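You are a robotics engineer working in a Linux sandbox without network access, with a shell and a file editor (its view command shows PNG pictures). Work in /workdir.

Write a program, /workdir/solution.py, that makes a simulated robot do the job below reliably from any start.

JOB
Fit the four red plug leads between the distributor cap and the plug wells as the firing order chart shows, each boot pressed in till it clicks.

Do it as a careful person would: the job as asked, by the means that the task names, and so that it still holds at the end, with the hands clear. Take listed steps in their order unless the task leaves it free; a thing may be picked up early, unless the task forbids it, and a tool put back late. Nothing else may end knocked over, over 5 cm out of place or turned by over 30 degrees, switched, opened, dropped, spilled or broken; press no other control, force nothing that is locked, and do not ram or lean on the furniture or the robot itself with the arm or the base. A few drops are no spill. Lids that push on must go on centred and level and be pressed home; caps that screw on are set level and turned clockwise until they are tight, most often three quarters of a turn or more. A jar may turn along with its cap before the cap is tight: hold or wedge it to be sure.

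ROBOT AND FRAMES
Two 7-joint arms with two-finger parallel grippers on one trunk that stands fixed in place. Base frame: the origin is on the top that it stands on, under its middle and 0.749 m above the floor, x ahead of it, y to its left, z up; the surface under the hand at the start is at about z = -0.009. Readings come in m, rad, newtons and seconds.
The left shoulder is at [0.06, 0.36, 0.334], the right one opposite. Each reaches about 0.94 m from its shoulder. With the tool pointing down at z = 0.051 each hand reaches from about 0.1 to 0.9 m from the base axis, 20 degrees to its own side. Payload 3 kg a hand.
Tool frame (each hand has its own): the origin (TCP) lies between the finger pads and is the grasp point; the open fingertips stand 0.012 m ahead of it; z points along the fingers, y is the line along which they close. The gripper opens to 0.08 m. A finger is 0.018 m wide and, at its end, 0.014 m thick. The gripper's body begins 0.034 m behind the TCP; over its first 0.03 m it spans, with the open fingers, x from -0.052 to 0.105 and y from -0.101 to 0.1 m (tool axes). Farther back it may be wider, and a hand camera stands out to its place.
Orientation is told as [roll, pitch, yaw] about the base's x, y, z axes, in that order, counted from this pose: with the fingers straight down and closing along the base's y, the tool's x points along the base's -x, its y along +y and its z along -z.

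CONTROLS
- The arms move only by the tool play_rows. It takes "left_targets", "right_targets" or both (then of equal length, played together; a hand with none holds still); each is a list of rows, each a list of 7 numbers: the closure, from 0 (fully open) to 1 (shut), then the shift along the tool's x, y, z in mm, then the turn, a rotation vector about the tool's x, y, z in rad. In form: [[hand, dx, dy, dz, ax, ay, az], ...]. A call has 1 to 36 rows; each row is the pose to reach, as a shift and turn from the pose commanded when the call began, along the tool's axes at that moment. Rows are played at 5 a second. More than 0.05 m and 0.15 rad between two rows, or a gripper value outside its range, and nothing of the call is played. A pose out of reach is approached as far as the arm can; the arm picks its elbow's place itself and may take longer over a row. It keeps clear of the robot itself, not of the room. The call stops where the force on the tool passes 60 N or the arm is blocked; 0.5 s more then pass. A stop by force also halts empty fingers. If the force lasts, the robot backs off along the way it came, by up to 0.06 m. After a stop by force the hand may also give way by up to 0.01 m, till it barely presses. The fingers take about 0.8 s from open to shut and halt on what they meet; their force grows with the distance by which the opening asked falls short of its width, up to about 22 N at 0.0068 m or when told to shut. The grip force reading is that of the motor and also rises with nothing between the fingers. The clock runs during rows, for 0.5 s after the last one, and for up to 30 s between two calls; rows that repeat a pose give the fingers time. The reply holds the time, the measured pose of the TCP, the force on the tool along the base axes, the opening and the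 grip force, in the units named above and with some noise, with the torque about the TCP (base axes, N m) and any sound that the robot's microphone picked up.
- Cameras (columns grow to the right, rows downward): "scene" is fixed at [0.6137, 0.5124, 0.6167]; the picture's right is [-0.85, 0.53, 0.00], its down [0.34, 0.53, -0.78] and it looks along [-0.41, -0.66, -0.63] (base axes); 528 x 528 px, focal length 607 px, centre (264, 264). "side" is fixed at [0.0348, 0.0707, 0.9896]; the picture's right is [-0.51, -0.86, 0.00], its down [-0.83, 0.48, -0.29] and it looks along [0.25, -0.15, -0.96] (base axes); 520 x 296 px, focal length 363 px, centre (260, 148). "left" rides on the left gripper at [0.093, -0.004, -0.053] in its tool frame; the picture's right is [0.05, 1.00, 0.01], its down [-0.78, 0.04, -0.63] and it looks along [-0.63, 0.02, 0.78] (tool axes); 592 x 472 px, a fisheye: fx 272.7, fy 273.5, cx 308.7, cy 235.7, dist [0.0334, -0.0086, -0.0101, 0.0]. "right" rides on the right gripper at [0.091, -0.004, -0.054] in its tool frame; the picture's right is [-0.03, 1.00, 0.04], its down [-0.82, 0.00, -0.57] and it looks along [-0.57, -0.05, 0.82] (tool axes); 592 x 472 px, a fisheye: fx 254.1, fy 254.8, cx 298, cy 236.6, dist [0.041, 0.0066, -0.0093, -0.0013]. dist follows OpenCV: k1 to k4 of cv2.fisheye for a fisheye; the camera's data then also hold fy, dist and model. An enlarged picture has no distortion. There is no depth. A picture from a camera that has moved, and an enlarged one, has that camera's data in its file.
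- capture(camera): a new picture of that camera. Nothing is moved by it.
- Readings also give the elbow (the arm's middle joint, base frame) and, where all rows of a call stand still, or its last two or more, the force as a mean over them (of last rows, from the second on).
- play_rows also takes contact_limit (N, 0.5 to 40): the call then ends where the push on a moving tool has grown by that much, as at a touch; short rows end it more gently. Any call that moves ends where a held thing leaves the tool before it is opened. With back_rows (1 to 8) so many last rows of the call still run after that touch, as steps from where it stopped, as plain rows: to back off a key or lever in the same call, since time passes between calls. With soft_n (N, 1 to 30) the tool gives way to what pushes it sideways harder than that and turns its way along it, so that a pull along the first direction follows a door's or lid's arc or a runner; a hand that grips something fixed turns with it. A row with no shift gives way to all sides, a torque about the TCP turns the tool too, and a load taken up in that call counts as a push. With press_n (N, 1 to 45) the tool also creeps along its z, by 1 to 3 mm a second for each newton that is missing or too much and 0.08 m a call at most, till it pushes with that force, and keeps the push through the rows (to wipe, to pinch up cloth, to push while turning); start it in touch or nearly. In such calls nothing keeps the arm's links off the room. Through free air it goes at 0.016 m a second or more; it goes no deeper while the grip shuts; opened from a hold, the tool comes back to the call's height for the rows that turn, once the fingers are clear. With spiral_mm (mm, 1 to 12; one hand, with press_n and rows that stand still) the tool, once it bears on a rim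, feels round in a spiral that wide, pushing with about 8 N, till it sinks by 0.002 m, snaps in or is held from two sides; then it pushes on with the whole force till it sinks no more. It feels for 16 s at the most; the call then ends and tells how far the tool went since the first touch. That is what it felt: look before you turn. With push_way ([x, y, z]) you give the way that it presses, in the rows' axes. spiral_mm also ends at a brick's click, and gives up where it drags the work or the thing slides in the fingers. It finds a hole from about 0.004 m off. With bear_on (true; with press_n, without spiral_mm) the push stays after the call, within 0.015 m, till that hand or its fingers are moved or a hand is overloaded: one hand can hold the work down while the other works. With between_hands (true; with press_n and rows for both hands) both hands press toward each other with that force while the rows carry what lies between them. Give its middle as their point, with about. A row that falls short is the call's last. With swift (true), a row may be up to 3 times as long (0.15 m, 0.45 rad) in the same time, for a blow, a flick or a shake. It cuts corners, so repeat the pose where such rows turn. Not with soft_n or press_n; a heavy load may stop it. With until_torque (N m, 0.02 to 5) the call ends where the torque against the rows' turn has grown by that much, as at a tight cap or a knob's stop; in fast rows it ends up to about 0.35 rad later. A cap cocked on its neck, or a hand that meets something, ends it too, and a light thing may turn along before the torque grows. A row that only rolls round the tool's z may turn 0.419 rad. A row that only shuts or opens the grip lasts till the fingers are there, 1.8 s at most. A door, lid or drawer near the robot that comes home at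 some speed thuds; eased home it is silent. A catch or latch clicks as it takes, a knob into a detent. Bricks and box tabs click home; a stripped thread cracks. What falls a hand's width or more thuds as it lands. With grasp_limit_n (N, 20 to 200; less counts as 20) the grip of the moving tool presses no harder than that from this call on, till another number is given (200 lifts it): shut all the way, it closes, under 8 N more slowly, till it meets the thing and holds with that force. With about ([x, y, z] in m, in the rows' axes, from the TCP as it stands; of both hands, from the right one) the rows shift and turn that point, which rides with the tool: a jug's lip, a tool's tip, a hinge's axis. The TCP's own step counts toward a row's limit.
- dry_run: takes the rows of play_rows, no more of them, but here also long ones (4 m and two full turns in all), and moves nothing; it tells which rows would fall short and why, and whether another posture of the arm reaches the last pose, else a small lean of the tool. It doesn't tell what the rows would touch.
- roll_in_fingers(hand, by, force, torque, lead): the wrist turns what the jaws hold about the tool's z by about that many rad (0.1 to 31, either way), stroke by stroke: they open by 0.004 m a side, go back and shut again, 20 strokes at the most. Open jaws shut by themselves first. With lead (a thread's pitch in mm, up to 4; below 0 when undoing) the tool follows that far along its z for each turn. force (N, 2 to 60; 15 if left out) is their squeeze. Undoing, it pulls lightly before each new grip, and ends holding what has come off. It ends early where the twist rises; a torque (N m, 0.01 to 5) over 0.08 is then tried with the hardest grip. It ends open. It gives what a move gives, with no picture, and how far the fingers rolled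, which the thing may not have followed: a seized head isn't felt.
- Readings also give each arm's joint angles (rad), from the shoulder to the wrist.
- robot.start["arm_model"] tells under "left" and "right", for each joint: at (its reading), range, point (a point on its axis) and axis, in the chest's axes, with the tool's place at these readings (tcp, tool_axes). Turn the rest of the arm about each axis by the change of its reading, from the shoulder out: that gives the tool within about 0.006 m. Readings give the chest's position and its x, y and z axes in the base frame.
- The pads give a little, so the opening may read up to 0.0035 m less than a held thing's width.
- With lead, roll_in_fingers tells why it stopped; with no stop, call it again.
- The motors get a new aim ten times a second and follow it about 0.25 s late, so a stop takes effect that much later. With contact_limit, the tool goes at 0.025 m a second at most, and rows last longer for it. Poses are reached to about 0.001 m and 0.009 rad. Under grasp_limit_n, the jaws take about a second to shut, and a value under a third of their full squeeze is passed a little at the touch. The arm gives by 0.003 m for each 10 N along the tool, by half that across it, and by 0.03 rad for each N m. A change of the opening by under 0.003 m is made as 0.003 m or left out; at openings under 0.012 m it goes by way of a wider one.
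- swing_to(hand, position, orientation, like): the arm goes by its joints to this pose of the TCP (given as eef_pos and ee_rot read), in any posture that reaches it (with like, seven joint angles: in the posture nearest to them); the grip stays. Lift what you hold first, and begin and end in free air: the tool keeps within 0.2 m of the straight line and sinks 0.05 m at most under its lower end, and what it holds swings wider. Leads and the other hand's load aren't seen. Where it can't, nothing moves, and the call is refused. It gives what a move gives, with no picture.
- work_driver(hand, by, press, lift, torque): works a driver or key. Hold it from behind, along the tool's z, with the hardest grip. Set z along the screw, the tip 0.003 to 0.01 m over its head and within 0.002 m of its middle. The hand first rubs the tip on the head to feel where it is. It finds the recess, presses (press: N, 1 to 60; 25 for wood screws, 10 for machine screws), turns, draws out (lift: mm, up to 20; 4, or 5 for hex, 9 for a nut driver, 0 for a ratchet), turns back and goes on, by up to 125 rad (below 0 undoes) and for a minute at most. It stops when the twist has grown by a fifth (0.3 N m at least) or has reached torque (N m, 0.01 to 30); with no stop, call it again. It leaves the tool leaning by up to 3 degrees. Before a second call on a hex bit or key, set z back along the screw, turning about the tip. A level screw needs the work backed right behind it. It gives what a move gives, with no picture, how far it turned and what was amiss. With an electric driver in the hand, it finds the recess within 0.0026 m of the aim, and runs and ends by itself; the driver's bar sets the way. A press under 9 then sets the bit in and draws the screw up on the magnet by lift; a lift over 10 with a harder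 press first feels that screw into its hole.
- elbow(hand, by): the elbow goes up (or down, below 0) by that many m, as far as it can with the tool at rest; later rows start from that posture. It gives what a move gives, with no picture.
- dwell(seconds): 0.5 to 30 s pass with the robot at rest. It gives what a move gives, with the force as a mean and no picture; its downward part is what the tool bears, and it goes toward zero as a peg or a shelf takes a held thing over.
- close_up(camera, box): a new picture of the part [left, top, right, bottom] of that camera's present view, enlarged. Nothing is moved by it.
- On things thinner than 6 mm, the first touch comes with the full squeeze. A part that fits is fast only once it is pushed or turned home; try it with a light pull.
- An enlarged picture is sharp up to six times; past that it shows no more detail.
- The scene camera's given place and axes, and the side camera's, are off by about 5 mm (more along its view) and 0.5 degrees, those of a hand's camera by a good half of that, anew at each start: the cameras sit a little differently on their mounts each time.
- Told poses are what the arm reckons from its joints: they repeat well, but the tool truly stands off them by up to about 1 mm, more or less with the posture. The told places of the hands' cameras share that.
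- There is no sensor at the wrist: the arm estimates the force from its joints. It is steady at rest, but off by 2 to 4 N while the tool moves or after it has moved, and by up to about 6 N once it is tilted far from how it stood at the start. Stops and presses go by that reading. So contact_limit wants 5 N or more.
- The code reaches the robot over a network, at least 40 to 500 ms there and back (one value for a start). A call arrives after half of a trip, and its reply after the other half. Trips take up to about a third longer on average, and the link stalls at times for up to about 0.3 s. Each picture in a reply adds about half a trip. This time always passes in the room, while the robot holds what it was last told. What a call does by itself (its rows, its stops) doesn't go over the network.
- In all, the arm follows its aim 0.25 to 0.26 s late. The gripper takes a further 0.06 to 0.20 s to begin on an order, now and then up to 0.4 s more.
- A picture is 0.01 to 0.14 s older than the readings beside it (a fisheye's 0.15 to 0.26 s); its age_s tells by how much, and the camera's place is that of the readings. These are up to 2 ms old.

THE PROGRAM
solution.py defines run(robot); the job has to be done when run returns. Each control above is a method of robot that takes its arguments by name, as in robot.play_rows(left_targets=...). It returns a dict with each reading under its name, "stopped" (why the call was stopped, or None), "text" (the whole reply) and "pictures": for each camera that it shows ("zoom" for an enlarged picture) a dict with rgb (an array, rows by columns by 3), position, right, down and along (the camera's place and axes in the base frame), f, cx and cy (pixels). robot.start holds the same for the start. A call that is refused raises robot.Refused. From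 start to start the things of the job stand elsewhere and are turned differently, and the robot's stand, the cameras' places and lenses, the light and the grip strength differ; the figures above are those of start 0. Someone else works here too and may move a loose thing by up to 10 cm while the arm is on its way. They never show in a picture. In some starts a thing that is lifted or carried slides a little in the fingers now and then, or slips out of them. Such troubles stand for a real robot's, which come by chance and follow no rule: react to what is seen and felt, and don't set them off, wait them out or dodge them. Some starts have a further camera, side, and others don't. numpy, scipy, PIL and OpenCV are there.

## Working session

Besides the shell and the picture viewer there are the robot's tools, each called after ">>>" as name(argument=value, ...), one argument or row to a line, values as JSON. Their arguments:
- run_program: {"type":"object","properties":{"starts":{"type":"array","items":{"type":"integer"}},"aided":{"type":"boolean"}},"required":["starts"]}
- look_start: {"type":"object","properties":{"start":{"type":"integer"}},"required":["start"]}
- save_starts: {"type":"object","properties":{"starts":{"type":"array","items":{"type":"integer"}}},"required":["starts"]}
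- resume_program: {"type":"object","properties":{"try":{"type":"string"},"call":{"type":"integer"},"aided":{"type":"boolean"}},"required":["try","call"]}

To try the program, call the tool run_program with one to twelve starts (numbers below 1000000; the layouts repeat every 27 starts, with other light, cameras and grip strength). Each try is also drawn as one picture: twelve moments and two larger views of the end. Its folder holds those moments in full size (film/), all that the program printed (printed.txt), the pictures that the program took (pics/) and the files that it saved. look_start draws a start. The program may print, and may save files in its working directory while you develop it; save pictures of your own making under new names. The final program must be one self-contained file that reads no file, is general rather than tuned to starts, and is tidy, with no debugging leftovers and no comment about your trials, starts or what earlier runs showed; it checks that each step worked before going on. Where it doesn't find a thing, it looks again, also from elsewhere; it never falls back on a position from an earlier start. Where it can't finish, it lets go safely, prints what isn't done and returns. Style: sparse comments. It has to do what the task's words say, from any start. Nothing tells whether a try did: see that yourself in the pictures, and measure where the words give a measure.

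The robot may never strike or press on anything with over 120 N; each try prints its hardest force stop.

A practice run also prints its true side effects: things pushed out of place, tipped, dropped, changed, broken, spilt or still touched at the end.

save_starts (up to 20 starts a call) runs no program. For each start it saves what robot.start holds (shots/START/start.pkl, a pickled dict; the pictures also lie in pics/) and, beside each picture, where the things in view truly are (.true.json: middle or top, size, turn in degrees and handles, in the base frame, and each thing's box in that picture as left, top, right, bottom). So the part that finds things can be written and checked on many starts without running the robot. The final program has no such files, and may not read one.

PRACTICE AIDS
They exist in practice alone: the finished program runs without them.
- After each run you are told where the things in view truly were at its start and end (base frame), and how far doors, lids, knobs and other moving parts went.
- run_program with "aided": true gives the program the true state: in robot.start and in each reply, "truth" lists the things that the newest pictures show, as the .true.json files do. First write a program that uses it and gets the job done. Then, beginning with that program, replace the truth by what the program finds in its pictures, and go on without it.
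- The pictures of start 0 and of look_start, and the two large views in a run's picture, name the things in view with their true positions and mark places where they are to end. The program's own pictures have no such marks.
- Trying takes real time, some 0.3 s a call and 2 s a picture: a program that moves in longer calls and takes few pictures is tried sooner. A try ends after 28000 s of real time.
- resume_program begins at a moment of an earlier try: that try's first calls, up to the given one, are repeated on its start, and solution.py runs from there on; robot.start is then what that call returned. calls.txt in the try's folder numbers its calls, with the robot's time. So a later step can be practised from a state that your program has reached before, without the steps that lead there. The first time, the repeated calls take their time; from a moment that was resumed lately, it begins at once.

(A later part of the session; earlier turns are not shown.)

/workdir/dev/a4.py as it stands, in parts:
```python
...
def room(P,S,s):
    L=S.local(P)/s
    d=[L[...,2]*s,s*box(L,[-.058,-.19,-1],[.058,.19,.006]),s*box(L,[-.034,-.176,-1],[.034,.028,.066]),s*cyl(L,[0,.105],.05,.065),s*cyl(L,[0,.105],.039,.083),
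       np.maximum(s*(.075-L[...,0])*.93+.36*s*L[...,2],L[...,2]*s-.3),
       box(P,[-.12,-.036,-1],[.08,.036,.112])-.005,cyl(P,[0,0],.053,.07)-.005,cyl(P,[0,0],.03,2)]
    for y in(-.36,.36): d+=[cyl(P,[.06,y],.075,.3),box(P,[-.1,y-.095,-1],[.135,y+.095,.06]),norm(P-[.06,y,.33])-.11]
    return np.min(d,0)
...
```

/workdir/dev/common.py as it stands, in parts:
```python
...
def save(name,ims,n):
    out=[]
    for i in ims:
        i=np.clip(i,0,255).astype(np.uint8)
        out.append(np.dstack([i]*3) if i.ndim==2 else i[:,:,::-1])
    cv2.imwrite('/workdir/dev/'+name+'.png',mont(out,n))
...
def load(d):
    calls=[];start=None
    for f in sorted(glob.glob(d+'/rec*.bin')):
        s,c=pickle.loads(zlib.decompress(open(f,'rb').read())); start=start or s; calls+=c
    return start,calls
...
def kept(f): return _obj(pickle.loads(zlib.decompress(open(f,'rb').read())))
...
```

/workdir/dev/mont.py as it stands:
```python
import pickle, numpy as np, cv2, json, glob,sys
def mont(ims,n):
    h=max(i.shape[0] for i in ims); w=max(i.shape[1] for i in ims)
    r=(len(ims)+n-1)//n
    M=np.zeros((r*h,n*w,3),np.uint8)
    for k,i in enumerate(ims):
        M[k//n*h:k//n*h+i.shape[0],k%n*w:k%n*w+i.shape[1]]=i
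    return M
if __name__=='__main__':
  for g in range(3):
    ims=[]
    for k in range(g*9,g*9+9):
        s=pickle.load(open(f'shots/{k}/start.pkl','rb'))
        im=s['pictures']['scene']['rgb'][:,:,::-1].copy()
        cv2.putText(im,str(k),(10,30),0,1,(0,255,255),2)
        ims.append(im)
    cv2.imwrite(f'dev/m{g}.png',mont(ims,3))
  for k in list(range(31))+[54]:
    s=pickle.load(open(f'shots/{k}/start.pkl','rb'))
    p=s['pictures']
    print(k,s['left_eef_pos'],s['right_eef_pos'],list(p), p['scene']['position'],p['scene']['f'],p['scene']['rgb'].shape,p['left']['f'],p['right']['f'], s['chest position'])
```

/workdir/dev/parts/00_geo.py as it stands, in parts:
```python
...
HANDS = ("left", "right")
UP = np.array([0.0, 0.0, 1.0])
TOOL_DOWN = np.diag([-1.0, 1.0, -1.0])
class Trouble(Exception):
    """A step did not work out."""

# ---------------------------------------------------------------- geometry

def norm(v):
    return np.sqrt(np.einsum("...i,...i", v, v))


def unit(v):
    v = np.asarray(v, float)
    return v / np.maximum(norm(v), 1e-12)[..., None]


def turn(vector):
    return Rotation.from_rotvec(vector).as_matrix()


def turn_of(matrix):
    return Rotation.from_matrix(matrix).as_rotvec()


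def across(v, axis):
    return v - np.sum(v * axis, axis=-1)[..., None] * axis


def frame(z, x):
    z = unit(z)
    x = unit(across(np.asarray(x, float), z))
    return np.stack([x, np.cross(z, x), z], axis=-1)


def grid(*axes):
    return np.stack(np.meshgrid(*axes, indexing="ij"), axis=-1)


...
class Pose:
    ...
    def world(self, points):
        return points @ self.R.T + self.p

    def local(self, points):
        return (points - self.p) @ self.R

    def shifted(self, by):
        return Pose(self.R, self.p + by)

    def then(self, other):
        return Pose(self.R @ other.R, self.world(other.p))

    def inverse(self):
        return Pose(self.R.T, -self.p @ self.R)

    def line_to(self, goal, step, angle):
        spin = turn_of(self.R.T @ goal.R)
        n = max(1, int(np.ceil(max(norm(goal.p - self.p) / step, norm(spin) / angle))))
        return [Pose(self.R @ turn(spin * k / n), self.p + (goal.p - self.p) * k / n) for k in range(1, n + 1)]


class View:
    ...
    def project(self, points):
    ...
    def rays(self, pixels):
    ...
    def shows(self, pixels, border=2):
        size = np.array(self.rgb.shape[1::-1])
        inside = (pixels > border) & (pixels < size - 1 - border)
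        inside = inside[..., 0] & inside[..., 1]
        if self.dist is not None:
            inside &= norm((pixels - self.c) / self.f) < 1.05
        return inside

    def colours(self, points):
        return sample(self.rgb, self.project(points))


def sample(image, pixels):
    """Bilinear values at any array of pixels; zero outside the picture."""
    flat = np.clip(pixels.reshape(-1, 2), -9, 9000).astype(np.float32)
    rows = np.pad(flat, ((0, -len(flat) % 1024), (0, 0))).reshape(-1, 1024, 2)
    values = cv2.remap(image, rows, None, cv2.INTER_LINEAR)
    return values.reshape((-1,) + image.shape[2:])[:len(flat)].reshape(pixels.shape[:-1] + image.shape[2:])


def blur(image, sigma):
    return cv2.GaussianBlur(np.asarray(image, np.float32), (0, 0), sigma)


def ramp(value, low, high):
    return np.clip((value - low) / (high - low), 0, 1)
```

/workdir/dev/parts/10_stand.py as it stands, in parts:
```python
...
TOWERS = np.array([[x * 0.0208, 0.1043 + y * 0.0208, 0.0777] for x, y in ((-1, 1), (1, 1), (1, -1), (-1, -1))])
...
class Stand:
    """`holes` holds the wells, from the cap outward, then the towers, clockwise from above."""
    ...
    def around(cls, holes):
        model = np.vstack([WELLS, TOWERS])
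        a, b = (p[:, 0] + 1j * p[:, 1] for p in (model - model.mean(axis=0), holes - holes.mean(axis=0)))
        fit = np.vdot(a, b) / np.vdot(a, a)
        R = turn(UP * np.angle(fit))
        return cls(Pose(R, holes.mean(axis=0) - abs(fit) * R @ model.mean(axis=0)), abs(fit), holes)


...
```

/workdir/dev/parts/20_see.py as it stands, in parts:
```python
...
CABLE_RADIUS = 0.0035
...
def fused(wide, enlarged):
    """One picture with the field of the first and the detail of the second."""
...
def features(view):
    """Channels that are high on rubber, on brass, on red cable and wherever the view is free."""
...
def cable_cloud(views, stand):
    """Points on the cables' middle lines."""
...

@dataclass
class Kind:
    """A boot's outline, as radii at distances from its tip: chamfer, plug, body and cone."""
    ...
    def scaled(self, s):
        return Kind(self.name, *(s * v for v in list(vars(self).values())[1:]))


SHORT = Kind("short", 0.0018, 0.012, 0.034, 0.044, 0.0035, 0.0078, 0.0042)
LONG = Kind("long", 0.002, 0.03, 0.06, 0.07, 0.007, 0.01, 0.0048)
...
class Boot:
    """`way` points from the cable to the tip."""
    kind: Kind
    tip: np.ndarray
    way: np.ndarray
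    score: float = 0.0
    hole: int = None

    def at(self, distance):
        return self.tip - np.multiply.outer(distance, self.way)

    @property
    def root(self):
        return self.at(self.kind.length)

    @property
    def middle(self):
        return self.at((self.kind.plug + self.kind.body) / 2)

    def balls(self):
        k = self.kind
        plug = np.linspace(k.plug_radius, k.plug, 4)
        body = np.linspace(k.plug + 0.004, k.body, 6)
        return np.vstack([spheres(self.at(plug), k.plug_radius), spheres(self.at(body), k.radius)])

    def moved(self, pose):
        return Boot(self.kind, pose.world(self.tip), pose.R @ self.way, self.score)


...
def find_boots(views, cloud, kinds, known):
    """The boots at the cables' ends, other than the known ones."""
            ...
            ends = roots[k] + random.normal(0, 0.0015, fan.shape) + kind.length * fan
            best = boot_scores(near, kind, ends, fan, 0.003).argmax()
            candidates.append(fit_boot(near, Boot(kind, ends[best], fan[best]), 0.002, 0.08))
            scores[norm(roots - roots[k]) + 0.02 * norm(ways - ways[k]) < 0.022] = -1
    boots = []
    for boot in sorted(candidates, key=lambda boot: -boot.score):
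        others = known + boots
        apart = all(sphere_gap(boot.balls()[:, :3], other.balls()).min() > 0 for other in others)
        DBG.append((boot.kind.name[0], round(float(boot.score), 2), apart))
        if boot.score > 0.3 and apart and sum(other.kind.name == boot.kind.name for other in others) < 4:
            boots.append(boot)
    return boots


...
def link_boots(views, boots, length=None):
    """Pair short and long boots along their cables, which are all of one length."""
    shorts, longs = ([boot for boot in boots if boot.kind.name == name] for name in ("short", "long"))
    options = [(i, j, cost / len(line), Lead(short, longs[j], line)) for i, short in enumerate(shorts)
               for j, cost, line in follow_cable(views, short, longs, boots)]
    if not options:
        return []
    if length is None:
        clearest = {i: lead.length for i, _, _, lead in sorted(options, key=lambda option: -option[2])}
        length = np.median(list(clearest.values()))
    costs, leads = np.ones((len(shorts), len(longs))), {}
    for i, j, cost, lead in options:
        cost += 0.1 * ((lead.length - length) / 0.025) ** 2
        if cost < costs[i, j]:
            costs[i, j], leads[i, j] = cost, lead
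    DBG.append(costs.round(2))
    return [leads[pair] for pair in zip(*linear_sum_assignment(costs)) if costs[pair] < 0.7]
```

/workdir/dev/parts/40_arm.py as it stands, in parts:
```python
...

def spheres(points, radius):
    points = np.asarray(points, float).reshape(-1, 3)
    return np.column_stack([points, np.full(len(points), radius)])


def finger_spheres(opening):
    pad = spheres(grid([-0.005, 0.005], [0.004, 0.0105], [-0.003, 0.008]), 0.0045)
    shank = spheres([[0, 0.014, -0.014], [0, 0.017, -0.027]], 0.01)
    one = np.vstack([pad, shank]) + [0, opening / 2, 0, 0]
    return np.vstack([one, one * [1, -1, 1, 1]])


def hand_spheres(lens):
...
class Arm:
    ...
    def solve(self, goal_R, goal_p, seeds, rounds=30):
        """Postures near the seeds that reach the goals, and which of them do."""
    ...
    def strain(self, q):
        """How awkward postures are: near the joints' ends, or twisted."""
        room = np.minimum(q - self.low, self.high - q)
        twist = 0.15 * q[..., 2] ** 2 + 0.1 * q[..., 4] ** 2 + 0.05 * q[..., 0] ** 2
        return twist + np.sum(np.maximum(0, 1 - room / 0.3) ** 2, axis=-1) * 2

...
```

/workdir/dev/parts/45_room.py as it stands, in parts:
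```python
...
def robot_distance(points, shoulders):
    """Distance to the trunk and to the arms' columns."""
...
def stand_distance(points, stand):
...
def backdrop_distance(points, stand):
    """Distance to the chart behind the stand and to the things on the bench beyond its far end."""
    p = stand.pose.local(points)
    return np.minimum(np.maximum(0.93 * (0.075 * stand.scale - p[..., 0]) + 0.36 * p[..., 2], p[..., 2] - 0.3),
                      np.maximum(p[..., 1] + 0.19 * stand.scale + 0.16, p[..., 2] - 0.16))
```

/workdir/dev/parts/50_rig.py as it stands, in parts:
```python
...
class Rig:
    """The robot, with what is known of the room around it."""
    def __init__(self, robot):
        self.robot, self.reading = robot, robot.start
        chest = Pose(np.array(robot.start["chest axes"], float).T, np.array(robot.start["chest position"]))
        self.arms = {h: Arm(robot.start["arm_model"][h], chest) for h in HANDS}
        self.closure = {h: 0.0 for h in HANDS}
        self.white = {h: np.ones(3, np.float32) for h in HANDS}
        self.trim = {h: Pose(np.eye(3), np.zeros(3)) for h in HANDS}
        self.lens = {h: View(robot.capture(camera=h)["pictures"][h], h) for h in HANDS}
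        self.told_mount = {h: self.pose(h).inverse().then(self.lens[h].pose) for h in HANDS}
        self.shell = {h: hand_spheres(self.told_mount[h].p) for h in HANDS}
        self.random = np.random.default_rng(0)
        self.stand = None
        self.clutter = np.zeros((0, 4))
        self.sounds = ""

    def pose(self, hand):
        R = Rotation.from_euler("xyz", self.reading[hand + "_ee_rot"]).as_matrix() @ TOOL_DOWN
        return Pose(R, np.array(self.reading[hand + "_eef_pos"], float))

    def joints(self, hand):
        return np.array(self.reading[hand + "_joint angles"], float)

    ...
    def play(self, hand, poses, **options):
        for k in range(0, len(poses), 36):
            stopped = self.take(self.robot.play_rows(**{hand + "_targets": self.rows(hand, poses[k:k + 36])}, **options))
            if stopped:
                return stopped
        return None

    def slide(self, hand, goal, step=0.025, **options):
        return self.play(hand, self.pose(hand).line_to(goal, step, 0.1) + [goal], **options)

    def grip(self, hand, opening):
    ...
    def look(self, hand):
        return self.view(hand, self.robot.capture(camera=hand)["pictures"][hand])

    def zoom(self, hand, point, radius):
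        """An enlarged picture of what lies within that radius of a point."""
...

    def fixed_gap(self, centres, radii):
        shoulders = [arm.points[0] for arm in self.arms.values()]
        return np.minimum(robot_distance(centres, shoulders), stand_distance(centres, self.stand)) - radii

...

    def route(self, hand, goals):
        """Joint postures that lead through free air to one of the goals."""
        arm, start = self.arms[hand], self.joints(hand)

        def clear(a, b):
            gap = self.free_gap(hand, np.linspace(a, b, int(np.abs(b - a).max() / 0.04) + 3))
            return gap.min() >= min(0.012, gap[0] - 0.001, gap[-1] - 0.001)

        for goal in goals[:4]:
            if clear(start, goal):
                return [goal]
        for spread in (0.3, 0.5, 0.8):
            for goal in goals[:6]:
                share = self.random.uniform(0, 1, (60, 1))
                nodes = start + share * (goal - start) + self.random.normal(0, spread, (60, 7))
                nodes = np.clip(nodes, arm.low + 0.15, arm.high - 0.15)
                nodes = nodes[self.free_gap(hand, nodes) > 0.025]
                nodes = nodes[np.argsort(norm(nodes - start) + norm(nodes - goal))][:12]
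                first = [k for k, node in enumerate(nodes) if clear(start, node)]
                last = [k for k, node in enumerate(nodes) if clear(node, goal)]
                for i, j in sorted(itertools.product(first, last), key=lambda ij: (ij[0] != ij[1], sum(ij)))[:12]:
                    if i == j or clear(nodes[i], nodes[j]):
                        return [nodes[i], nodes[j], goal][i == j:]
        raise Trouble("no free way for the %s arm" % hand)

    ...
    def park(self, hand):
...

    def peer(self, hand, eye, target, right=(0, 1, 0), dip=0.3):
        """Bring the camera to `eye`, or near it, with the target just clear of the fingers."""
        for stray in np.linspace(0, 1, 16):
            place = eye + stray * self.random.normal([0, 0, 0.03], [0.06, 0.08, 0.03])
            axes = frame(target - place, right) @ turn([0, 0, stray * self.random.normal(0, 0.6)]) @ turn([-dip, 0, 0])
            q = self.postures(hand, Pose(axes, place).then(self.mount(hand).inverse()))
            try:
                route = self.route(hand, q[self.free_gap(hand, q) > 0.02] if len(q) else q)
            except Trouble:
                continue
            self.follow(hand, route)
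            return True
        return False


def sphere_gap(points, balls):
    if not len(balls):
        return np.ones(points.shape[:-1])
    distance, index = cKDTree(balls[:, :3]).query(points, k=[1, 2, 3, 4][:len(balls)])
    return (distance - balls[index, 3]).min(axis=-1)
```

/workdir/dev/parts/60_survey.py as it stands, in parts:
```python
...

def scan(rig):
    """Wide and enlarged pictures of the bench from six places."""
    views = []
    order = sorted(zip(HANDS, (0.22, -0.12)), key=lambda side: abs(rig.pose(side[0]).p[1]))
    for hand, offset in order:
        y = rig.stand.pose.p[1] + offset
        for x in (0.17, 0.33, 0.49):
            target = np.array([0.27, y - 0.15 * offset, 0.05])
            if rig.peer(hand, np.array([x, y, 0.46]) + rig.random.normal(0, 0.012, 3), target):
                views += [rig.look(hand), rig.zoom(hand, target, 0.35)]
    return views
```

View /workdir/dev/v.png

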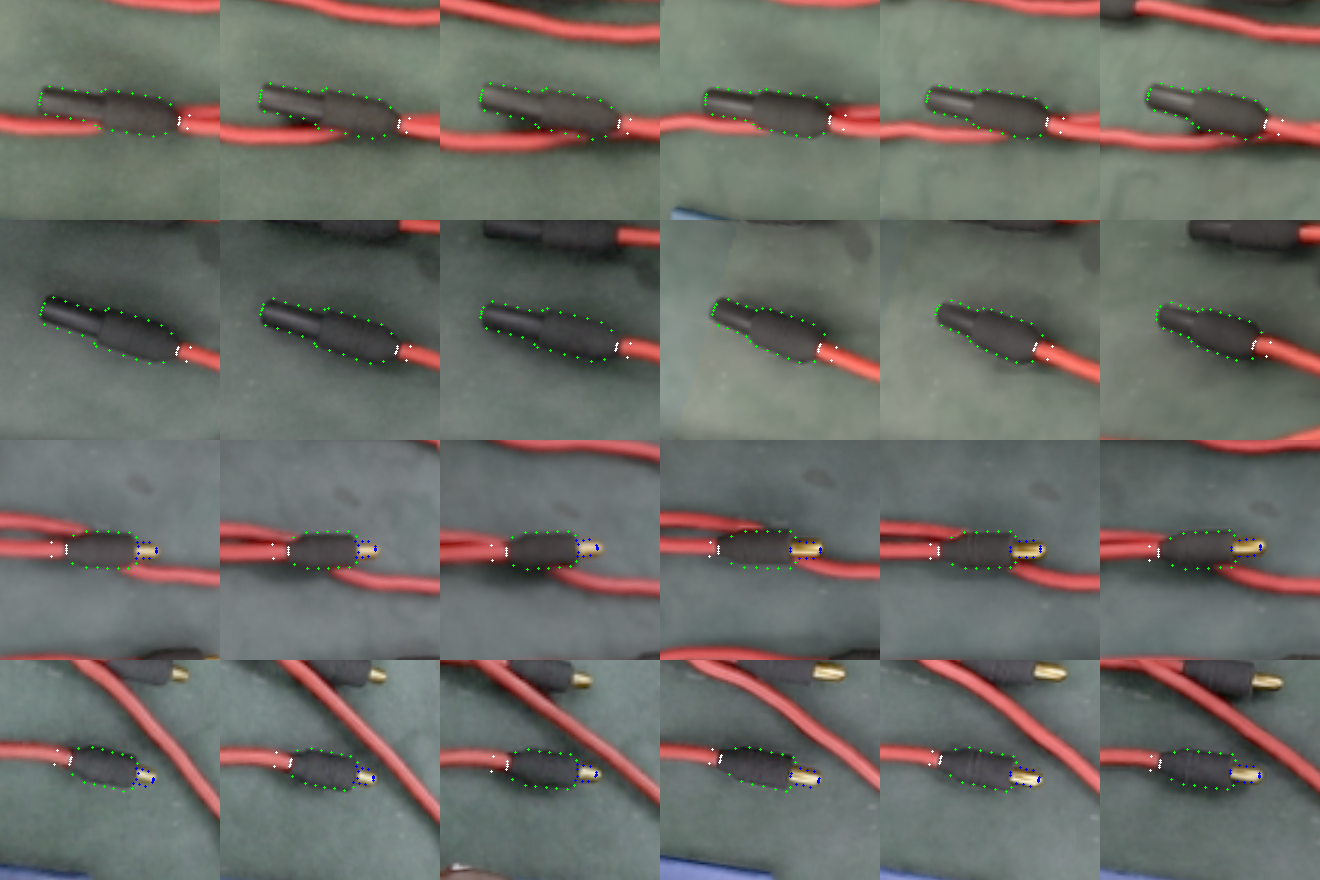

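```bash
cd /workdir && cat > dev/parts/17_chart.py <<'E'


# ---------------------------------------------------------------- the chart and the labels

def glyph(ink):
    """The main blot of ink, centred and brought to one height."""
    labels, count = ndimage.label(ink)
    if not count:
        return np.zeros(32 * 32)
    blot = labels == 1 + np.argmax(ndimage.sum(ink, labels, range(1, count + 1)))
    x, y, width, height = cv2.boundingRect(blot.astype(np.uint8))
    steps = np.linspace(-0.6, 0.6, 32) * height
    shape = blur(sample(np.float32(blot), grid(steps, steps)[..., ::-1] + [x + width / 2, y + height / 2]), 1.5)
    return unit((shape - shape.mean()).ravel())


def read_numbers(patches):
    """Which of the numbers 1 to 4 each upright patch shows; None if they are not legible."""
    patterns = [glyph(cv2.putText(np.zeros((100, 100), np.uint8), digit, (20, 80), 0, 3, 1, 10)) for digit in "1234"]
    likeness = np.array([glyph(patch < 0.6 * np.percentile(patch, 80)) for patch in patches]) @ np.transpose(patterns)
    rows, columns = linear_sum_assignment(-likeness)
    dbg(likeness[rows, columns].round(2), np.sort(likeness, axis=1)[:, -2].round(2))
    return (columns + 1).tolist() if np.sort(likeness[rows, columns])[1] > 0.55 else None


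def read_chart(view):
    """The numbers on the chart's drawing of the cap, clockwise; None if it is not in view."""
    r, g, b = np.moveaxis(blur(view.rgb, 0.7), -1, 0)
    outlines, tree = cv2.findContours(np.uint8((r > 1.35 * g) | (r + g + b < 300)), cv2.RETR_CCOMP, cv2.CHAIN_APPROX_NONE)
    areas = np.array([cv2.contourArea(line) for line in outlines])
    for disc in np.flatnonzero(areas > 1200):
        circles = np.flatnonzero((tree[0, :, 3] == disc) & (areas > 0.05 * areas[disc]) & (areas < 0.2 * areas[disc]))
        if len(circles) != 4:
            continue
        centres = np.array([cv2.fitEllipse(outlines[k])[0] for k in circles])
        middle = centres.mean(axis=0)
        upward = view.project(view.pose.p + view.rays(middle) + 0.01 * UP) - middle
        clockwise = np.argsort(np.angle(((centres - middle) @ [1, 1j]) / (upward @ [1, 1j])) % (2 * np.pi))
        corners = np.float32([[1, -1], [1, 1], [-1, 1], [-1, -1]])
        warp = cv2.getPerspectiveTransform(corners, np.float32(centres[clockwise]))
        window = grid(np.linspace(-0.56, 0.56, 48), np.linspace(-0.42, 0.42, 36))[..., ::-1]
        numbers = read_numbers([sample(g, cv2.perspectiveTransform(window + corner, warp)) for corner in corners])
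        if numbers:
            return numbers
    return None


def read_wells(views, stand):
    window = grid(np.linspace(-0.0152, -0.0268, 48), np.linspace(0.005, -0.005, 42), [0])[:, :, 0] * stand.scale
    labels = [well + window @ stand.pose.R.T for well in stand.holes[:4]]
    for view in views:
        numbers = read_numbers([view.colours(label)[..., 1] for label in labels])
        if numbers:
            return numbers
    raise Trouble("the wells' numbers are not legible")


def ringed_tower(views, stand):
    """Which tower has the white ring that marks number 1."""
    angles = np.linspace(0, 2 * np.pi, 24, endpoint=False)
    ring = stand.scale * np.column_stack([0.0093 * np.cos(angles), 0.0093 * np.sin(angles), 0 * angles - 0.015])
    whiteness = sum(view.colours(stand.holes[4:, None] + ring).min(axis=-1).mean(axis=1) for view in views
                    if view.shows(view.project(stand.holes[4:]), 20).all())
    dbg(whiteness)
    return int(np.argmax(whiteness))
E
cat > dev/b8.py <<'E'
exec(open('/workdir/dev/common.py').read())
dbg=lambda *a:print(*a,end=' ')
np.set_printoptions(precision=2)
for st in (0,1,2,3,9,10,13,15,16,21,22,26):
    D=kept('runs/009_start%d/data.bin'%st); S=Stand.around(D['stand'].holes)
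    print(st,read_chart(D['chart'][1]),read_wells(D['cal'],S),ringed_tower(D['cal'],S))
E
python3 dev/b8.py
```

```text
[0.86 0.94 0.62 0.86] [0.7  0.67 0.62 0.74] [0.7  0.94 0.83 0.82] [0.69 0.64 0.78 0.72] [934.75 224.7  268.21 251.41] 0 [4, 2, 1, 3] [1, 2, 3, 4] 0
[0.61 0.96 0.84 0.84] [0.61 0.65 0.76 0.68] [732.59 172.57 206.93 202.27] 1 None [1, 2, 3, 4] 0
[0.83 0.96 0.56 0.86] [0.7  0.64 0.56 0.74] [0.62 0.92 0.86 0.83] [0.62 0.64 0.75 0.69] [1080.43  346.97  388.26  329.93] 2 [4, 2, 1, 3] [1, 2, 3, 4] 0
[0.8  0.96 0.63 0.85] [0.68 0.64 0.63 0.75] [0.6  0.94 0.86 0.74] [0.6  0.62 0.72 0.63] [971.74 342.84 384.27 342.56] 3 [4, 2, 1, 3] [1, 2, 3, 4] 0
[0.89 0.95 0.63 0.85] [0.74 0.66 0.63 0.78] [0.58 0.94 0.84 0.84] [0.58 0.67 0.75 0.72] [824.04 215.64 238.58 232.74] 9 [4, 2, 1, 3] [1, 2, 3, 4] 0
[0.88 0.96 0.56 0.85] [0.73 0.66 0.56 0.76] [0.61 0.94 0.85 0.79] [0.61 0.62 0.76 0.67] [972.58 199.54 233.16 192.62] 10 [4, 2, 1, 3] [1, 2, 3, 4] 0
[0.88 0.95 0.58 0.85] [0.73 0.67 0.58 0.77] [0.63 0.94 0.85 0.8 ] [0.63 0.67 0.75 0.65] [968.4  253.91 284.49 272.41] 13 [4, 2, 1, 3] [1, 2, 3, 4] 0
[0.85 0.94 0.58 0.86] [0.7  0.69 0.58 0.73] [0.53 0.94 0.85 0.84] [0.53 0.66 0.77 0.7 ] [903.45 234.84 279.35 261.81] 15 [4, 2, 1, 3] [1, 2, 3, 4] 0
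[0.89 0.95 0.64 0.85] [0.74 0.67 0.64 0.77] [0.56 0.96 0.85 0.84] [0.56 0.65 0.75 0.68] [915.56 229.43 284.78 248.38] 16 [4, 2, 1, 3] [1, 2, 3, 4] 0
[0.87 0.96 0.57 0.85] [0.71 0.67 0.57 0.77] [0.56 0.95 0.84 0.78] [0.56 0.63 0.75 0.69] [922.72 258.93 305.01 293.14] 21 [4, 2, 1, 3] [1, 2, 3, 4] 0
[0.84 0.93 0.61 0.85] [0.71 0.68 0.61 0.76] [0.6  0.92 0.85 0.79] [0.6  0.63 0.74 0.67] [910.69 263.55 312.01 281.71] 22 [4, 2, 1, 3] [1, 2, 3, 4] 0
[0.88 0.97 0.63 0.86] [0.7  0.66 0.63 0.78] [0.6  0.96 0.85 0.81] [0.6  0.62 0.76 0.67] [735.13 172.95 209.09 214.88] 26 [4, 2, 1, 3] [1, 2, 3, 4] 0
```

```bash
cd /workdir && python3 - <<'E'
f='dev/parts/17_chart.py';s=open(f).read()
s=s.replace('''    patterns = [glyph(cv2.putText(np.zeros((100, 100), np.uint8), digit, (20, 80), 0, 3, 1, 10)) for digit in "1234"]
''','''    patterns = [glyph(cv2.polylines(np.zeros((100, 100), np.uint8), [np.array(strokes) + 10], False, 1, 12))
                for strokes in NUMERALS]
''').replace("np.sort(likeness[rows, columns])[1] > 0.55","likeness[rows, columns].min() > 0.7")
s=s.replace('''def glyph(ink)''','''NUMERALS = ([(8, 6), (24, 0), (24, 60), (8, 60), (40, 60)],
            [(6, 4), (22, 0), (36, 5), (39, 16), (34, 29), (6, 55), (6, 60), (40, 60)],
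            [(8, 2), (26, 0), (38, 10), (33, 25), (17, 28), (34, 32), (40, 46), (28, 60), (6, 58)],
            [(35, 60), (35, 0), (29, 0), (3, 39), (3, 45), (45, 45)])


def glyph(ink)''')
open(f,'w').write(s)
E
python3 dev/b8.py | head -4; python3 - <<'E'
exec(open('/workdir/dev/common.py').read())
save('v',[kept('/workdir/runs/009_start1/data.bin')['chart'][1].rgb],1)
E
```

```text
[0.98 0.96 0.99 0.94] [0.61 0.75 0.72 0.79] [0.97 0.94 0.92 0.96] [0.74 0.7  0.81 0.64] [934.75 224.7  268.21 251.41] 0 [4, 2, 1, 3] [1, 2, 3, 4] 0
[0.98 0.96 0.93 0.98] [0.73 0.73 0.81 0.62] [732.59 172.57 206.93 202.27] 1 None [1, 2, 3, 4] 0
[0.97 0.96 0.99 0.94] [0.62 0.71 0.69 0.79] [0.99 0.93 0.92 0.97] [0.72 0.72 0.8  0.61] [1080.43  346.97  388.26  329.93] 2 [4, 2, 1, 3] [1, 2, 3, 4] 0
[0.95 0.95 0.98 0.94] [0.61 0.71 0.7  0.8 ] [0.98 0.93 0.91 0.92] [0.72 0.68 0.77 0.59] [971.74 342.84 384.27 342.56] 3 [4, 2, 1, 3] [1, 2, 3, 4] 0
```

View /workdir/dev/v.png

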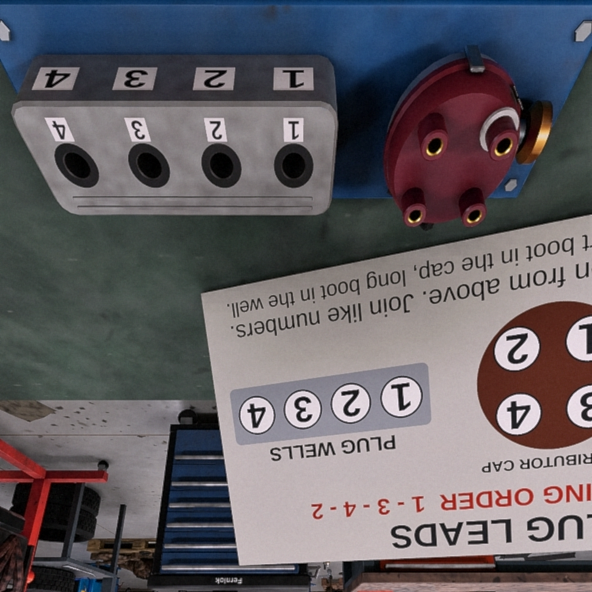

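```bash
cd /workdir && python3 - <<'E'
f='dev/parts/50_rig.py';s=open(f).read()
a=s.index("def sphere_gap"); s=s[:a].rstrip()+"\n"
s=s.replace("        self.clutter = np.zeros((0, 4))\n","        self.hard = self.soft = np.zeros((0, 4))\n")
a=s.index("    def fixed_gap");b=s.index("    def route(")
s=s[:a]+'''    def room(self, points):
        """Distance to whatever does not give way, the bench top aside."""
        shoulders = [arm.points[0] for arm in self.arms.values()]
        return np.min([robot_distance(points, shoulders), stand_distance(points, self.stand),
                       backdrop_distance(points, self.stand), sphere_gap(points, self.hard)], axis=0)

    def arm_gap(self, hand, q, floor=0.0):
        """Least room between the arm, fingers aside, and anything rigid."""
        centres, radii = self.arms[hand].body(q, self.shell[hand])
        large = radii > 0.03
        gap = np.min([self.room(centres) - 0.005 * large,
                      centres[..., 2] - self.stand.table - np.where(large, 0.03, floor),
                      sphere_gap(centres, self.balls(other_hand(hand))) - 0.025], axis=0)
        wrist = centres[:, :len(self.shell[hand])]
        own = norm(wrist[:, :, None] - centres[:, None, -7:]) - radii[-7:] - radii[:wrist.shape[1], None]
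        return np.minimum((gap - radii).min(axis=1), own[:, :-2].min(axis=(1, 2), initial=1) - 0.01)

    def free_gap(self, hand, q):
        """Like arm_gap, but also for the fingers and against the cables."""
        fingers = finger_spheres(self.width(hand))
        centres, radii = self.arms[hand].body(q, np.vstack([fingers, self.shell[hand]]))
        tips = centres[:, :len(fingers)]
        own = np.minimum(self.room(tips) - fingers[:, 3], tips[..., 2] - self.stand.table - 0.035)
        return np.min([self.arm_gap(hand, q, 0.03), own.min(axis=1),
                       (sphere_gap(centres, self.soft) - radii).min(axis=1)], axis=0)

    def postures(self, hand, goal, count=45):
        """Different postures that reach a pose without touching anything rigid, the easiest first."""
        arm, now = self.arms[hand], self.joints(hand)
        seeds = np.vstack([now, now + self.random.normal(0, 0.5, (count // 3, 7)),
                           self.random.uniform(arm.low, arm.high, (count, 7)) * [0.6, 1, 0.6, 1, 0.9, 1, 1]])
        q, reached = arm.solve(goal.R, goal.p, seeds)
        q = q[reached]
        q = q[self.arm_gap(hand, q) > 0]
        q = q[np.argsort(arm.strain(q) + 0.1 * norm(q - now))]
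        return q[[k for k in range(len(q)) if norm(q[:k] - q[k]).min(initial=9) > 0.25]]

'''+s[b:]
s=s.replace("q[self.free_gap(hand, q) > 0.02] if len(q) else q","q[self.free_gap(hand, q) > 0.02]")
s=s.replace('''    def slide(self, hand, goal, step=0.025, **options):
        return self.play(hand, self.pose(hand).line_to(goal, step, 0.1) + [goal], **options)
''','''    def slide(self, hand, *goals, step=0.02, **options):
        poses = [pose for a, b in zip((self.pose(hand),) + goals, goals) for pose in a.line_to(b, step, 0.1)]
        return self.play(hand, poses + poses[-1:], **options)
''')
open(f,'w').write(s)
f='dev/parts/00_geo.py';s=open(f).read()
s=s.replace('''# ---------------------------------------------------------------- geometry
''','''def other_hand(hand):
    return HANDS[hand == "left"]


# ---------------------------------------------------------------- geometry
''')
s+='''

def spheres(points, radius):
    points = np.asarray(points, float).reshape(-1, 3)
    return np.column_stack([points, np.full(len(points), radius)])


def sphere_gap(points, balls):
    """Distance from points to the nearest of some spheres; all beyond 0.15 m counts as that."""
    distance, index = cKDTree(balls[:, :3]).query(points, k=3, distance_upper_bound=0.15)
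    return np.minimum(distance - np.append(balls[:, 3], 0)[index], 0.15).min(axis=-1)
'''
open(f,'w').write(s)
f='dev/parts/40_arm.py';s=open(f).read()
a=s.index("def spheres");b=s.index("def finger_spheres"); s=s[:a]+s[b:]
open(f,'w').write(s)
f='dev/parts/60_survey.py';s=open(f).read()
a=s.index("def scan(")
s=s[:a]+'''def read_wiring(rig, views):
    """The (number, tower, well) of each lead, those of the far towers first."""
    stand = rig.stand
    for hand, y in (("right", 0.05), ("right", -0.12), ("left", 0.22), ("left", 0.0), ("left", 0.35), ("right", -0.3)):
        rig.park(other_hand(hand))
        target = stand.pose.world(np.array([0.14, y, 0.12]))
        if rig.peer(hand, stand.pose.world(np.array([-0.17, 0.7 * y, 0.36])), target, stand.pose.R[:, 1]):
            clockwise = read_chart(rig.zoom(hand, target, 0.3))
            if clockwise:
                break
    else:
        raise Trouble("the chart could not be read")
    first, wells = ringed_tower(views, stand), read_wells(views, stand)
    wiring = [(n, 4 + (first + clockwise.index(n) - clockwise.index(1)) % 4, wells.index(n)) for n in (1, 2, 3, 4)]
    return sorted(wiring, key=lambda item: (-TOWERS[item[1] - 4, 0], item[2]))


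def scan(rig):
    """Pictures of the bench from six places."""
    views = []
    sides = {"left": (0.22, (0.17, 0.31, 0.46)), "right": (-0.13, (0.2, 0.37, 0.52))}
    for hand in sorted(HANDS, key=lambda h: abs(rig.pose(h).p[1] - rig.stand.pose.p[1]) + rig.pose(h).p[2]):
        offset, places = sides[hand]
        y = rig.stand.pose.p[1] + offset
        for x in places:
            target = np.array([0.29, y - 0.15 * offset, 0.05])
            if rig.peer(hand, np.array([x, y, 0.46]) + rig.random.normal(0, 0.012, 3), target):
                enlarged = rig.zoom(hand, target, 0.35)
                views.append(fused(rig.look(hand), enlarged))
    return views


def bystanders(views, stand):
    """Spheres that cover the other things on the bench: whatever hides the dark top in every picture."""
    points = grid(np.arange(0.1, 0.7, 0.01), np.arange(-0.75, 0.75, 0.01), stand.table + np.arange(0.005, 0.14, 0.01))
    seen = hidden = 0
    for view in views:
        dark = cv2.morphologyEx(np.float32(view.rgb[..., 1] < 115), cv2.MORPH_OPEN, np.ones((5, 5)))
        pixels = view.project(points)
        free = sample(features(view), pixels)[..., 3] > 0.9
        seen, hidden = seen + free, hidden + free * (sample(dark, pixels) < 0.5)
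    solid = (seen >= 3) & (hidden >= 0.8 * seen)
    solid = np.maximum.accumulate(solid[..., ::-1], axis=-1)[..., ::-1]
    points = points[solid & ~ndimage.binary_erosion(solid)]
    on_stand = np.all(np.abs(stand.pose.local(points)[:, :2]) < stand.scale * np.array([0.06, 0.195]), axis=1)
    return spheres(points[~on_stand & (points[:, 0] > 0.16)], 0.009)


@dataclass
class Bench:
    """How the leads lie at present."""
    cloud: np.ndarray
    boots: list
    leads: list
    things: np.ndarray
    table: float

    def obstacles(self, without=None):
        """Spheres for what must not be touched, and for the cables in the air, which give way."""
        cloud = np.vstack([self.cloud] + [lead.line for lead in self.leads])
        boots = self.boots
        if without:
            cloud = cloud[sphere_gap(cloud, spheres(without.line, 0)) > 0.0065]
            boots = [boot for boot in boots if boot is not without.short and boot is not without.long or boot.seated]
        low = cloud[:, 2] < self.table + 0.025
        hard = [self.things, spheres(cloud[low], CABLE_RADIUS)] + [boot.balls() for boot in boots]
        return np.vstack(hard), spheres(cloud[~low], CABLE_RADIUS)

    def burden(self, lead):
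        """How much of a lead lies under other loose ones."""
        count = 0
        for other in self.leads:
            if other is not lead and not other.long.seated:
                offset = other.line[:, None] - lead.line
                close = (norm(offset[..., :2]) < 0.007) & (offset[..., 2] < 0.02)
                count += max(0, np.sum(close & (offset[..., 2] > 0.003)) - np.sum(close & (offset[..., 2] < -0.003)))
        return count


def study(views, stand, seated):
    cloud = cable_cloud(views, stand)
    if len(cloud) < 20:
        raise Trouble("no leads are in view")
    boots = seated + find_boots(views, cloud, [SHORT.scaled(stand.scale), LONG.scaled(stand.scale)], seated)
    return Bench(cloud, boots, link_boots(views, boots), bystanders(views, stand), stand.table)
'''
open(f,'w').write(s)
f='dev/parts/20_see.py';s=open(f).read()
s=s.replace('''    def at(self, distance):''','''    @property
    def seated(self):
        return self.hole is not None

    def at(self, distance):''').replace("@dataclass\nclass Boot","@dataclass(eq=False)\nclass Boot").replace("@dataclass\nclass Lead","@dataclass(eq=False)\nclass Lead")
s=s.replace("        DBG.append((boot.kind.name[0], round(float(boot.score), 2), apart))\n","").replace("    DBG.append(costs.round(2))\n","    dbg('links', costs.round(2).tolist(), length)\n")
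open(f,'w').write(s)
E
cat > dev/parts/70_plan.py <<'E'


# ---------------------------------------------------------------- choosing grasps and ways

@dataclass(eq=False)
class Grasp:
    """`held` is where the boot will sit, in tool axes."""
    pose: Pose
    opening: float
    held: Boot
    cost: float

    @property
    def above(self):
        return self.pose.shifted(0.06 * unit(across(UP, self.pose.R[:, 1])))


@dataclass(eq=False)
class Plan:
    hand: str
    boot: Boot
    grasp: Grasp
    path: np.ndarray
    goal: Pose
    cost: float


def grasp_at(boot, point, way, radius, slant, roll, skew, table):
    """The tool leans by `slant` from the lead's axis, rolled about it; the closing fingers take out the skew."""
    down = turn(roll * way) @ unit(across(-UP + [1e-3, 0, 0], way))
    straighten = turn(skew * down)
    way = straighten @ way
    R = frame(np.cos(slant) * way + abs(np.sin(slant)) * down, np.sign(slant) * way)
    opening = 2 * ((radius + 0.0065) / np.cos(skew) + 0.007 * abs(np.tan(skew)))
    corners = grid([-0.008, 0.008], np.array([-1, 1]) * (opening / 2 + 0.013), [0.012]).reshape(-1, 3) @ R.T
    deepest = (corners @ down).max()
    lifted = (table + 0.0005 - point[2] - corners[:, 2].min()) / max(-down[2], 0.05)
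    back = max(deepest - 0.01, lifted)
    if deepest - back < 0.55 * radius:
        return None
    pose = Pose(R, point - back * down)
    held = boot.moved(pose.inverse().then(Pose(straighten, point - straighten @ point)))
    return Grasp(pose, opening, held, 0.5 * abs(roll) + 2 * abs(skew) + 100 * (0.01 - deepest + back))


def hand_costs(rig, hand, poses, openings, margin):
    """What it costs to have the hand at these poses; infinite where it would hit something."""
    R, p = np.array([pose.R for pose in poses]).transpose(0, 2, 1), np.array([pose.p for pose in poses])[:, None]
    shell, fingers = rig.shell[hand], np.array([finger_spheres(opening) for opening in openings])
    body, tips = p + shell[:, :3] @ R, p + fingers[..., :3] @ R
    body_gap = (np.minimum(rig.room(body), body[..., 2] - rig.stand.table) - shell[:, 3]).min(axis=1)
    tip_gap = (rig.room(tips) - fingers[..., 3]).min(axis=1)
    brush = np.maximum(0, shell[:, 3] + 0.004 - sphere_gap(body, rig.soft)).max(axis=1)
    brush += 3 * np.maximum(0, fingers[..., 3] + 0.004 - sphere_gap(tips, rig.soft)).max(axis=1)
    cost = 40 * brush + ramp(body_gap, 0.012, 0) + 2 * ramp(tip_gap, 0.004, -0.002)
    return np.where((body_gap > margin) & (tip_gap > -0.001), cost, np.inf)


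def clear_grasps(rig, hand, grasps):
    grasps = [grasp for grasp in grasps if grasp]
    for height, share in ((0, 1), (0, 0.3), (0.5, 1), (1, 1)):
        if grasps:
            poses = [g.pose.shifted(height * (g.above.p - g.pose.p)) for g in grasps]
            costs = hand_costs(rig, hand, poses, [share * g.opening for g in grasps], 0.003)
            grasps = [Grasp(g.pose, g.opening, g.held, g.cost + c / 2) for g, c in zip(grasps, costs) if c < np.inf]
    return sorted(grasps, key=lambda grasp: grasp.cost)


def seat_pose(held, hole, heading):
    """The tool pose that has the held boot home in a hole, the fingers pointing along `heading`."""
    R = frame(-UP, heading) @ frame(held.way, [0, 0, 1]).T
    return Pose(R, hole - held.kind.plug * UP - R @ held.tip)


def heading_of(pose):
    return unit(across(pose.R[:, 2], UP))


def waiting_pose(seat, kind):
    return seat.shifted((kind.plug + 0.045) * UP - 0.06 * heading_of(seat))


def seat_options(rig, hand, held, hole):
    """(cost, pose) of the ways to put a held boot home, the best first."""
    angles = np.radians(np.arange(-75, 76, 7.5))
    poses = [seat_pose(held, rig.stand.holes[hole], turn(a * UP) @ rig.stand.back) for a in angles]
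    openings = [2 * held.kind.radius + 0.007] * len(poses)
    costs = 0.8 * np.abs(angles - (0.25 if hole < 4 else -0.25))
    for lift, back in ((0, 0), (0.012, 0.03), (held.kind.plug + 0.03, 0.03)):
        moved = [pose.shifted(lift * UP - back * heading_of(pose)) for pose in poses]
        costs += hand_costs(rig, hand, moved, openings, 0) / 2
    return [(costs[k], poses[k]) for k in np.argsort(costs) if costs[k] < np.inf]


def carry_path(rig, hand, start, end, count=13):
    """Postures that take the tool from one posture to another on a gentle arc; None if there are none."""
    arm = rig.arms[hand]
    a, b, share = arm.pose(start), arm.pose(end), np.linspace(0, 1, count)[:, None]
    places = a.p + share * (b.p - a.p)
    places[:, 2:] += (0.04 + 0.8 * abs(b.p[2] - a.p[2])) * share * (1 - share) * 2
    q, reached = arm.solve(a.R @ turn(share * turn_of(a.R.T @ b.R)), places, start + share * (end - start), 15)
    steps = norm(np.diff(q, axis=0))
    if reached.all() and steps.max() < 0.15 + 1.7 * steps.mean() and rig.arm_gap(hand, q).min() > 0.002:
        return q
    return None


def working_postures(rig, hand, outer, inner):
    """(cost, posture) for the outer pose, from which the arm can go straight on to the inner one."""
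    arm = rig.arms[hand]
    q = rig.postures(hand, outer)[:12]
    further, reached = arm.solve(inner.R, inner.p, q)
    gap = rig.arm_gap(hand, further)
    centres, radii = arm.body(further, np.zeros((0, 4)))
    costs = np.maximum(arm.strain(q), arm.strain(further)) + norm(further - q)
    costs += ramp((rig.room(centres) - radii).min(axis=1), 0.04, 0) + 30 * np.maximum(0, radii - sphere_gap(centres, rig.soft)).max(axis=1)
    return [(costs[k], q[k]) for k in np.flatnonzero(reached & (gap > 0) & (norm(further - q) < 1))]


def best_plan(rig, hand, boot, choices):
    """The cheapest way to carry out one of the choices, each a grasp with its (cost, outer pose, goal) ends."""
    pairs, known = [], {}
    for grasp, ends in choices:
        starts = working_postures(rig, hand, grasp.above, grasp.pose)
        for cost, outer, goal in ends if starts else ():
            key = np.round(np.append(goal.R, goal.p), 3).tobytes()
            if key not in known:
                known[key] = working_postures(rig, hand, outer, goal)
            pairs += [(grasp.cost + cost + a + b + 0.15 * norm(q - r), grasp, goal, q, r)
                      for (a, q), (b, r) in itertools.product(starts, known[key]) if np.abs(q - r).max() < 3.3]
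    for cost, grasp, goal, q, r in sorted(pairs, key=lambda pair: pair[0])[:80]:
        path = carry_path(rig, hand, q, r)
        if path is not None:
            return Plan(hand, boot, grasp, path, goal, cost)
    return None


def varied(items, pose_of, count, angle):
    """The first few items whose poses differ."""
    chosen = []
    for item in items:
        pose = pose_of(item)
        if len(chosen) < count and all(norm(turn_of(pose_of(c).R.T @ pose.R)) + 10 * norm(pose_of(c).p - pose.p) > angle
                                       for c in chosen):
            chosen.append(item)
    return chosen


def plan_fitting(rig, hand, boot, hole):
    kind = boot.kind
    point = boot.at(max(kind.plug + 0.0165, 0.4 * kind.plug + 0.6 * kind.body))
    rolls = np.arange(-180, 180, 15) if abs(boot.way[2]) > 0.2 else (0, -8, 8)
    angles = np.radians(list(itertools.product((50, 57, 64), rolls, (0, -15, 15, -30, 30, -45, 45))))
    grasps = clear_grasps(rig, hand, [grasp_at(boot, point, boot.way, kind.radius, *a, rig.stand.table) for a in angles])
    choices = []
    for grasp in dict.fromkeys(grasps[:3] + varied(grasps, lambda g: g.pose, 7, 0.3)):
        seats = varied(seat_options(rig, hand, grasp.held, hole), lambda option: option[1], 4, 0.25)
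        choices.append((grasp, [(cost, waiting_pose(seat, kind), seat) for cost, seat in seats]))
    dbg("  plan", hand, kind.name, boot.tip, "grasps", len(grasps), "seats", [len(c[1]) for c in choices])
    return best_plan(rig, hand, boot, choices)
E
cat >> dev/common.py <<'E'
class FakeRobot:
    def __init__(s,d):
        s.start,s.calls=load(d); s.k=0
    def capture(s,camera): return s.calls[camera=='right'][2]
def fake_rig(d,S):
    rig=Rig(FakeRobot(d)); rig.stand=S; rig.reading=dict(rig.reading)
    for h,y in(('left',.58),('right',-.58)):
        q,ok=rig.arms[h].solve(TOOL_DOWN,np.array([.33,y,.44]),np.array([-.3,-.7,-.28,2.45,-.18,1.4,-.5]))
        rig.reading.update({h+'_joint angles':q[0],h+'_eef_pos':[.33,y,.44],h+'_ee_rot':[0,0,0]})
    return rig
def describe(p,S):
    g=p.grasp; y=g.pose.R[:,1]; h=S.pose.R.T@heading_of(p.goal)
    return '%s c%.1f g%.1f sl%d ro%d sk%d az%d'%(p.hand[0],p.cost,g.cost,round(np.degrees(np.arccos(g.held.way[2]))),round(np.degrees(np.arcsin(y[2]))),round(np.degrees(np.arcsin(y@p.boot.way))),round(np.degrees(np.arctan2(h[1],h[0]))))
E
cat > dev/b9.py <<'E'
exec(open('/workdir/dev/common.py').read())
dbg=lambda *a:0
for st in map(int,sys.argv[1:]):
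    d='runs/009_start%d/'%st
    D=kept(d+'data.bin'); S=Stand.around(D['stand'].holes); rig=fake_rig(d,S)
    V=[fused(a,b) for a,b in zip(D['scan'][::2],D['scan'][1::2])]
    B=study(V,S,[]); t=time.time(); out=[]
    for l in B.leads:
        rig.hard,rig.soft=B.obstacles(l)
        P=[plan_fitting(rig,h,l.short,5) for h in HANDS]
        out.append('   %s b%d '%(S.pose.local(l.short.middle)[:2].round(2),B.burden(l))+' | '.join(describe(p,S) for p in P if p))
    print(st,len(B.things),'%.1fs'%(time.time()-t)); print('\n'.join(out))
E
(python3 dev/b9.py 0 1 2 3 9 10 > /tmp/o1 2>&1 & python3 dev/b9.py 13 15 16 21 22 26 > /tmp/o2 2>&1; wait); cat /tmp/o1 /tmp/o2
```

```text
0 13434 9.4s
   [-0.19  0.21] b0 l c3.7 g0.3 sl50 ro0 sk0 az-15 | r c3.9 g0.3 sl64 ro0 sk0 az15
   [-0.06  0.31] b0 l c4.4 g0.3 sl50 ro0 sk0 az-15 | r c3.2 g0.3 sl64 ro0 sk0 az15
   [-0.14  0.16] b4 
   [-0.23  0.31] b0 l c5.6 g1.9 sl50 ro-5 sk30 az0 | r c4.3 g0.9 sl64 ro-1 sk-15 az15
1 12440 5.6s
   [-0.09  0.15] b0 
   [-0.19  0.18] b3 
   [-0.09  0.28] b0 
   [-0.23  0.3 ] b0 
2 13320 4.4s
   [-0.26  0.17] b0 
   [-0.11  0.34] b0 
   [-0.2   0.23] b12 
   [-0.1   0.23] b0 
3 13586 5.0s
   [-0.22  0.16] b0 
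   [-0.06  0.33] b0 
   [-0.16  0.19] b3 r c5.0 g0.3 sl57 ro0 sk0 az30
   [-0.09  0.15] b0 
9 11184 3.1s
   [-0.14  0.19] b0 
   [-0.07  0.3 ] b0 
   [-0.24  0.3 ] b0 
   [-0.19  0.32] b0 
10 14876 0.2s
   [-0.14  0.05] b0 
   [-0.08  0.24] b0 
   [-0.18  0.22] b0 
   [-0.27  0.23] b0 
13 13668 5.7s
   [-0.09  0.25] b0 
   [-0.14  0.21] b0 
   [-0.19  0.21] b0 
   [-0.16  0.29] b1 
15 13043 6.9s
   [-0.09  0.21] b0 
   [-0.15  0.15] b0 
   [-0.13  0.32] b0 
   [-0.21  0.3 ] b0 
16 13817 7.5s
   [-0.09  0.32] b0 l c4.6 g0.9 sl64 ro-6 sk15 az-45
   [-0.12  0.2 ] b0 l c6.7 g3.2 sl64 ro4 sk30 az-45
   [-0.18  0.2 ] b2 
   [-0.25  0.28] b4 
21 16817 2.7s
   [-0.14  0.12] b0 
   [-0.21  0.12] b0 
   [-0.19  0.26] b0 
   [-0.08  0.32] b0 
22 10174 2.2s
   [-0.13  0.19] b0 
   [-0.17  0.2 ] b0 
   [-0.18  0.31] b0 
   [-0.11  0.3 ] b0 r c7.3 g3.4 sl50 ro0 sk-45 az23
26 10433 0.1s
   [-0.1  0.2] b0 
   [-0.17  0.31] b0 
   [-0.15  0.2 ] b0 
   [-0.23  0.13] b0 
```

```bash
cd /workdir && cat > dev/b10.py <<'E'
exec(open('/workdir/dev/common.py').read())
IM=[]
for st in (0,1,10,22,26,21):
    d='runs/009_start%d/'%st
    D=kept(d+'data.bin'); S=Stand.around(D['stand'].holes)
    V=[fused(a,b) for a,b in zip(D['scan'][::2],D['scan'][1::2])]
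    g=grid(np.arange(.7,0,-.003),np.arange(.8,-.8,-.003),[S.table])[:,:,0]
    im=np.ascontiguousarray(np.where(g[...,1:2]>S.pose.p[1]+.05,*[v.colours(g) for v in sorted([V[1],V[4]],key=lambda v:v.camera)]))
    T=bystanders(V,S)
    for p in T[np.argsort(T[:,2])]: cv2.circle(im,(int((.8-p[1])/.003),int((.7-p[0])/.003)),1,(float(np.clip((p[2]-S.table)*2500,0,255)),float(np.clip(255-(p[2]-S.table)*2000,0,255)),0),-1)
    IM.append(im)
save('v',IM,2)
E
python3 dev/b10.py
```

```text
(no output)
```

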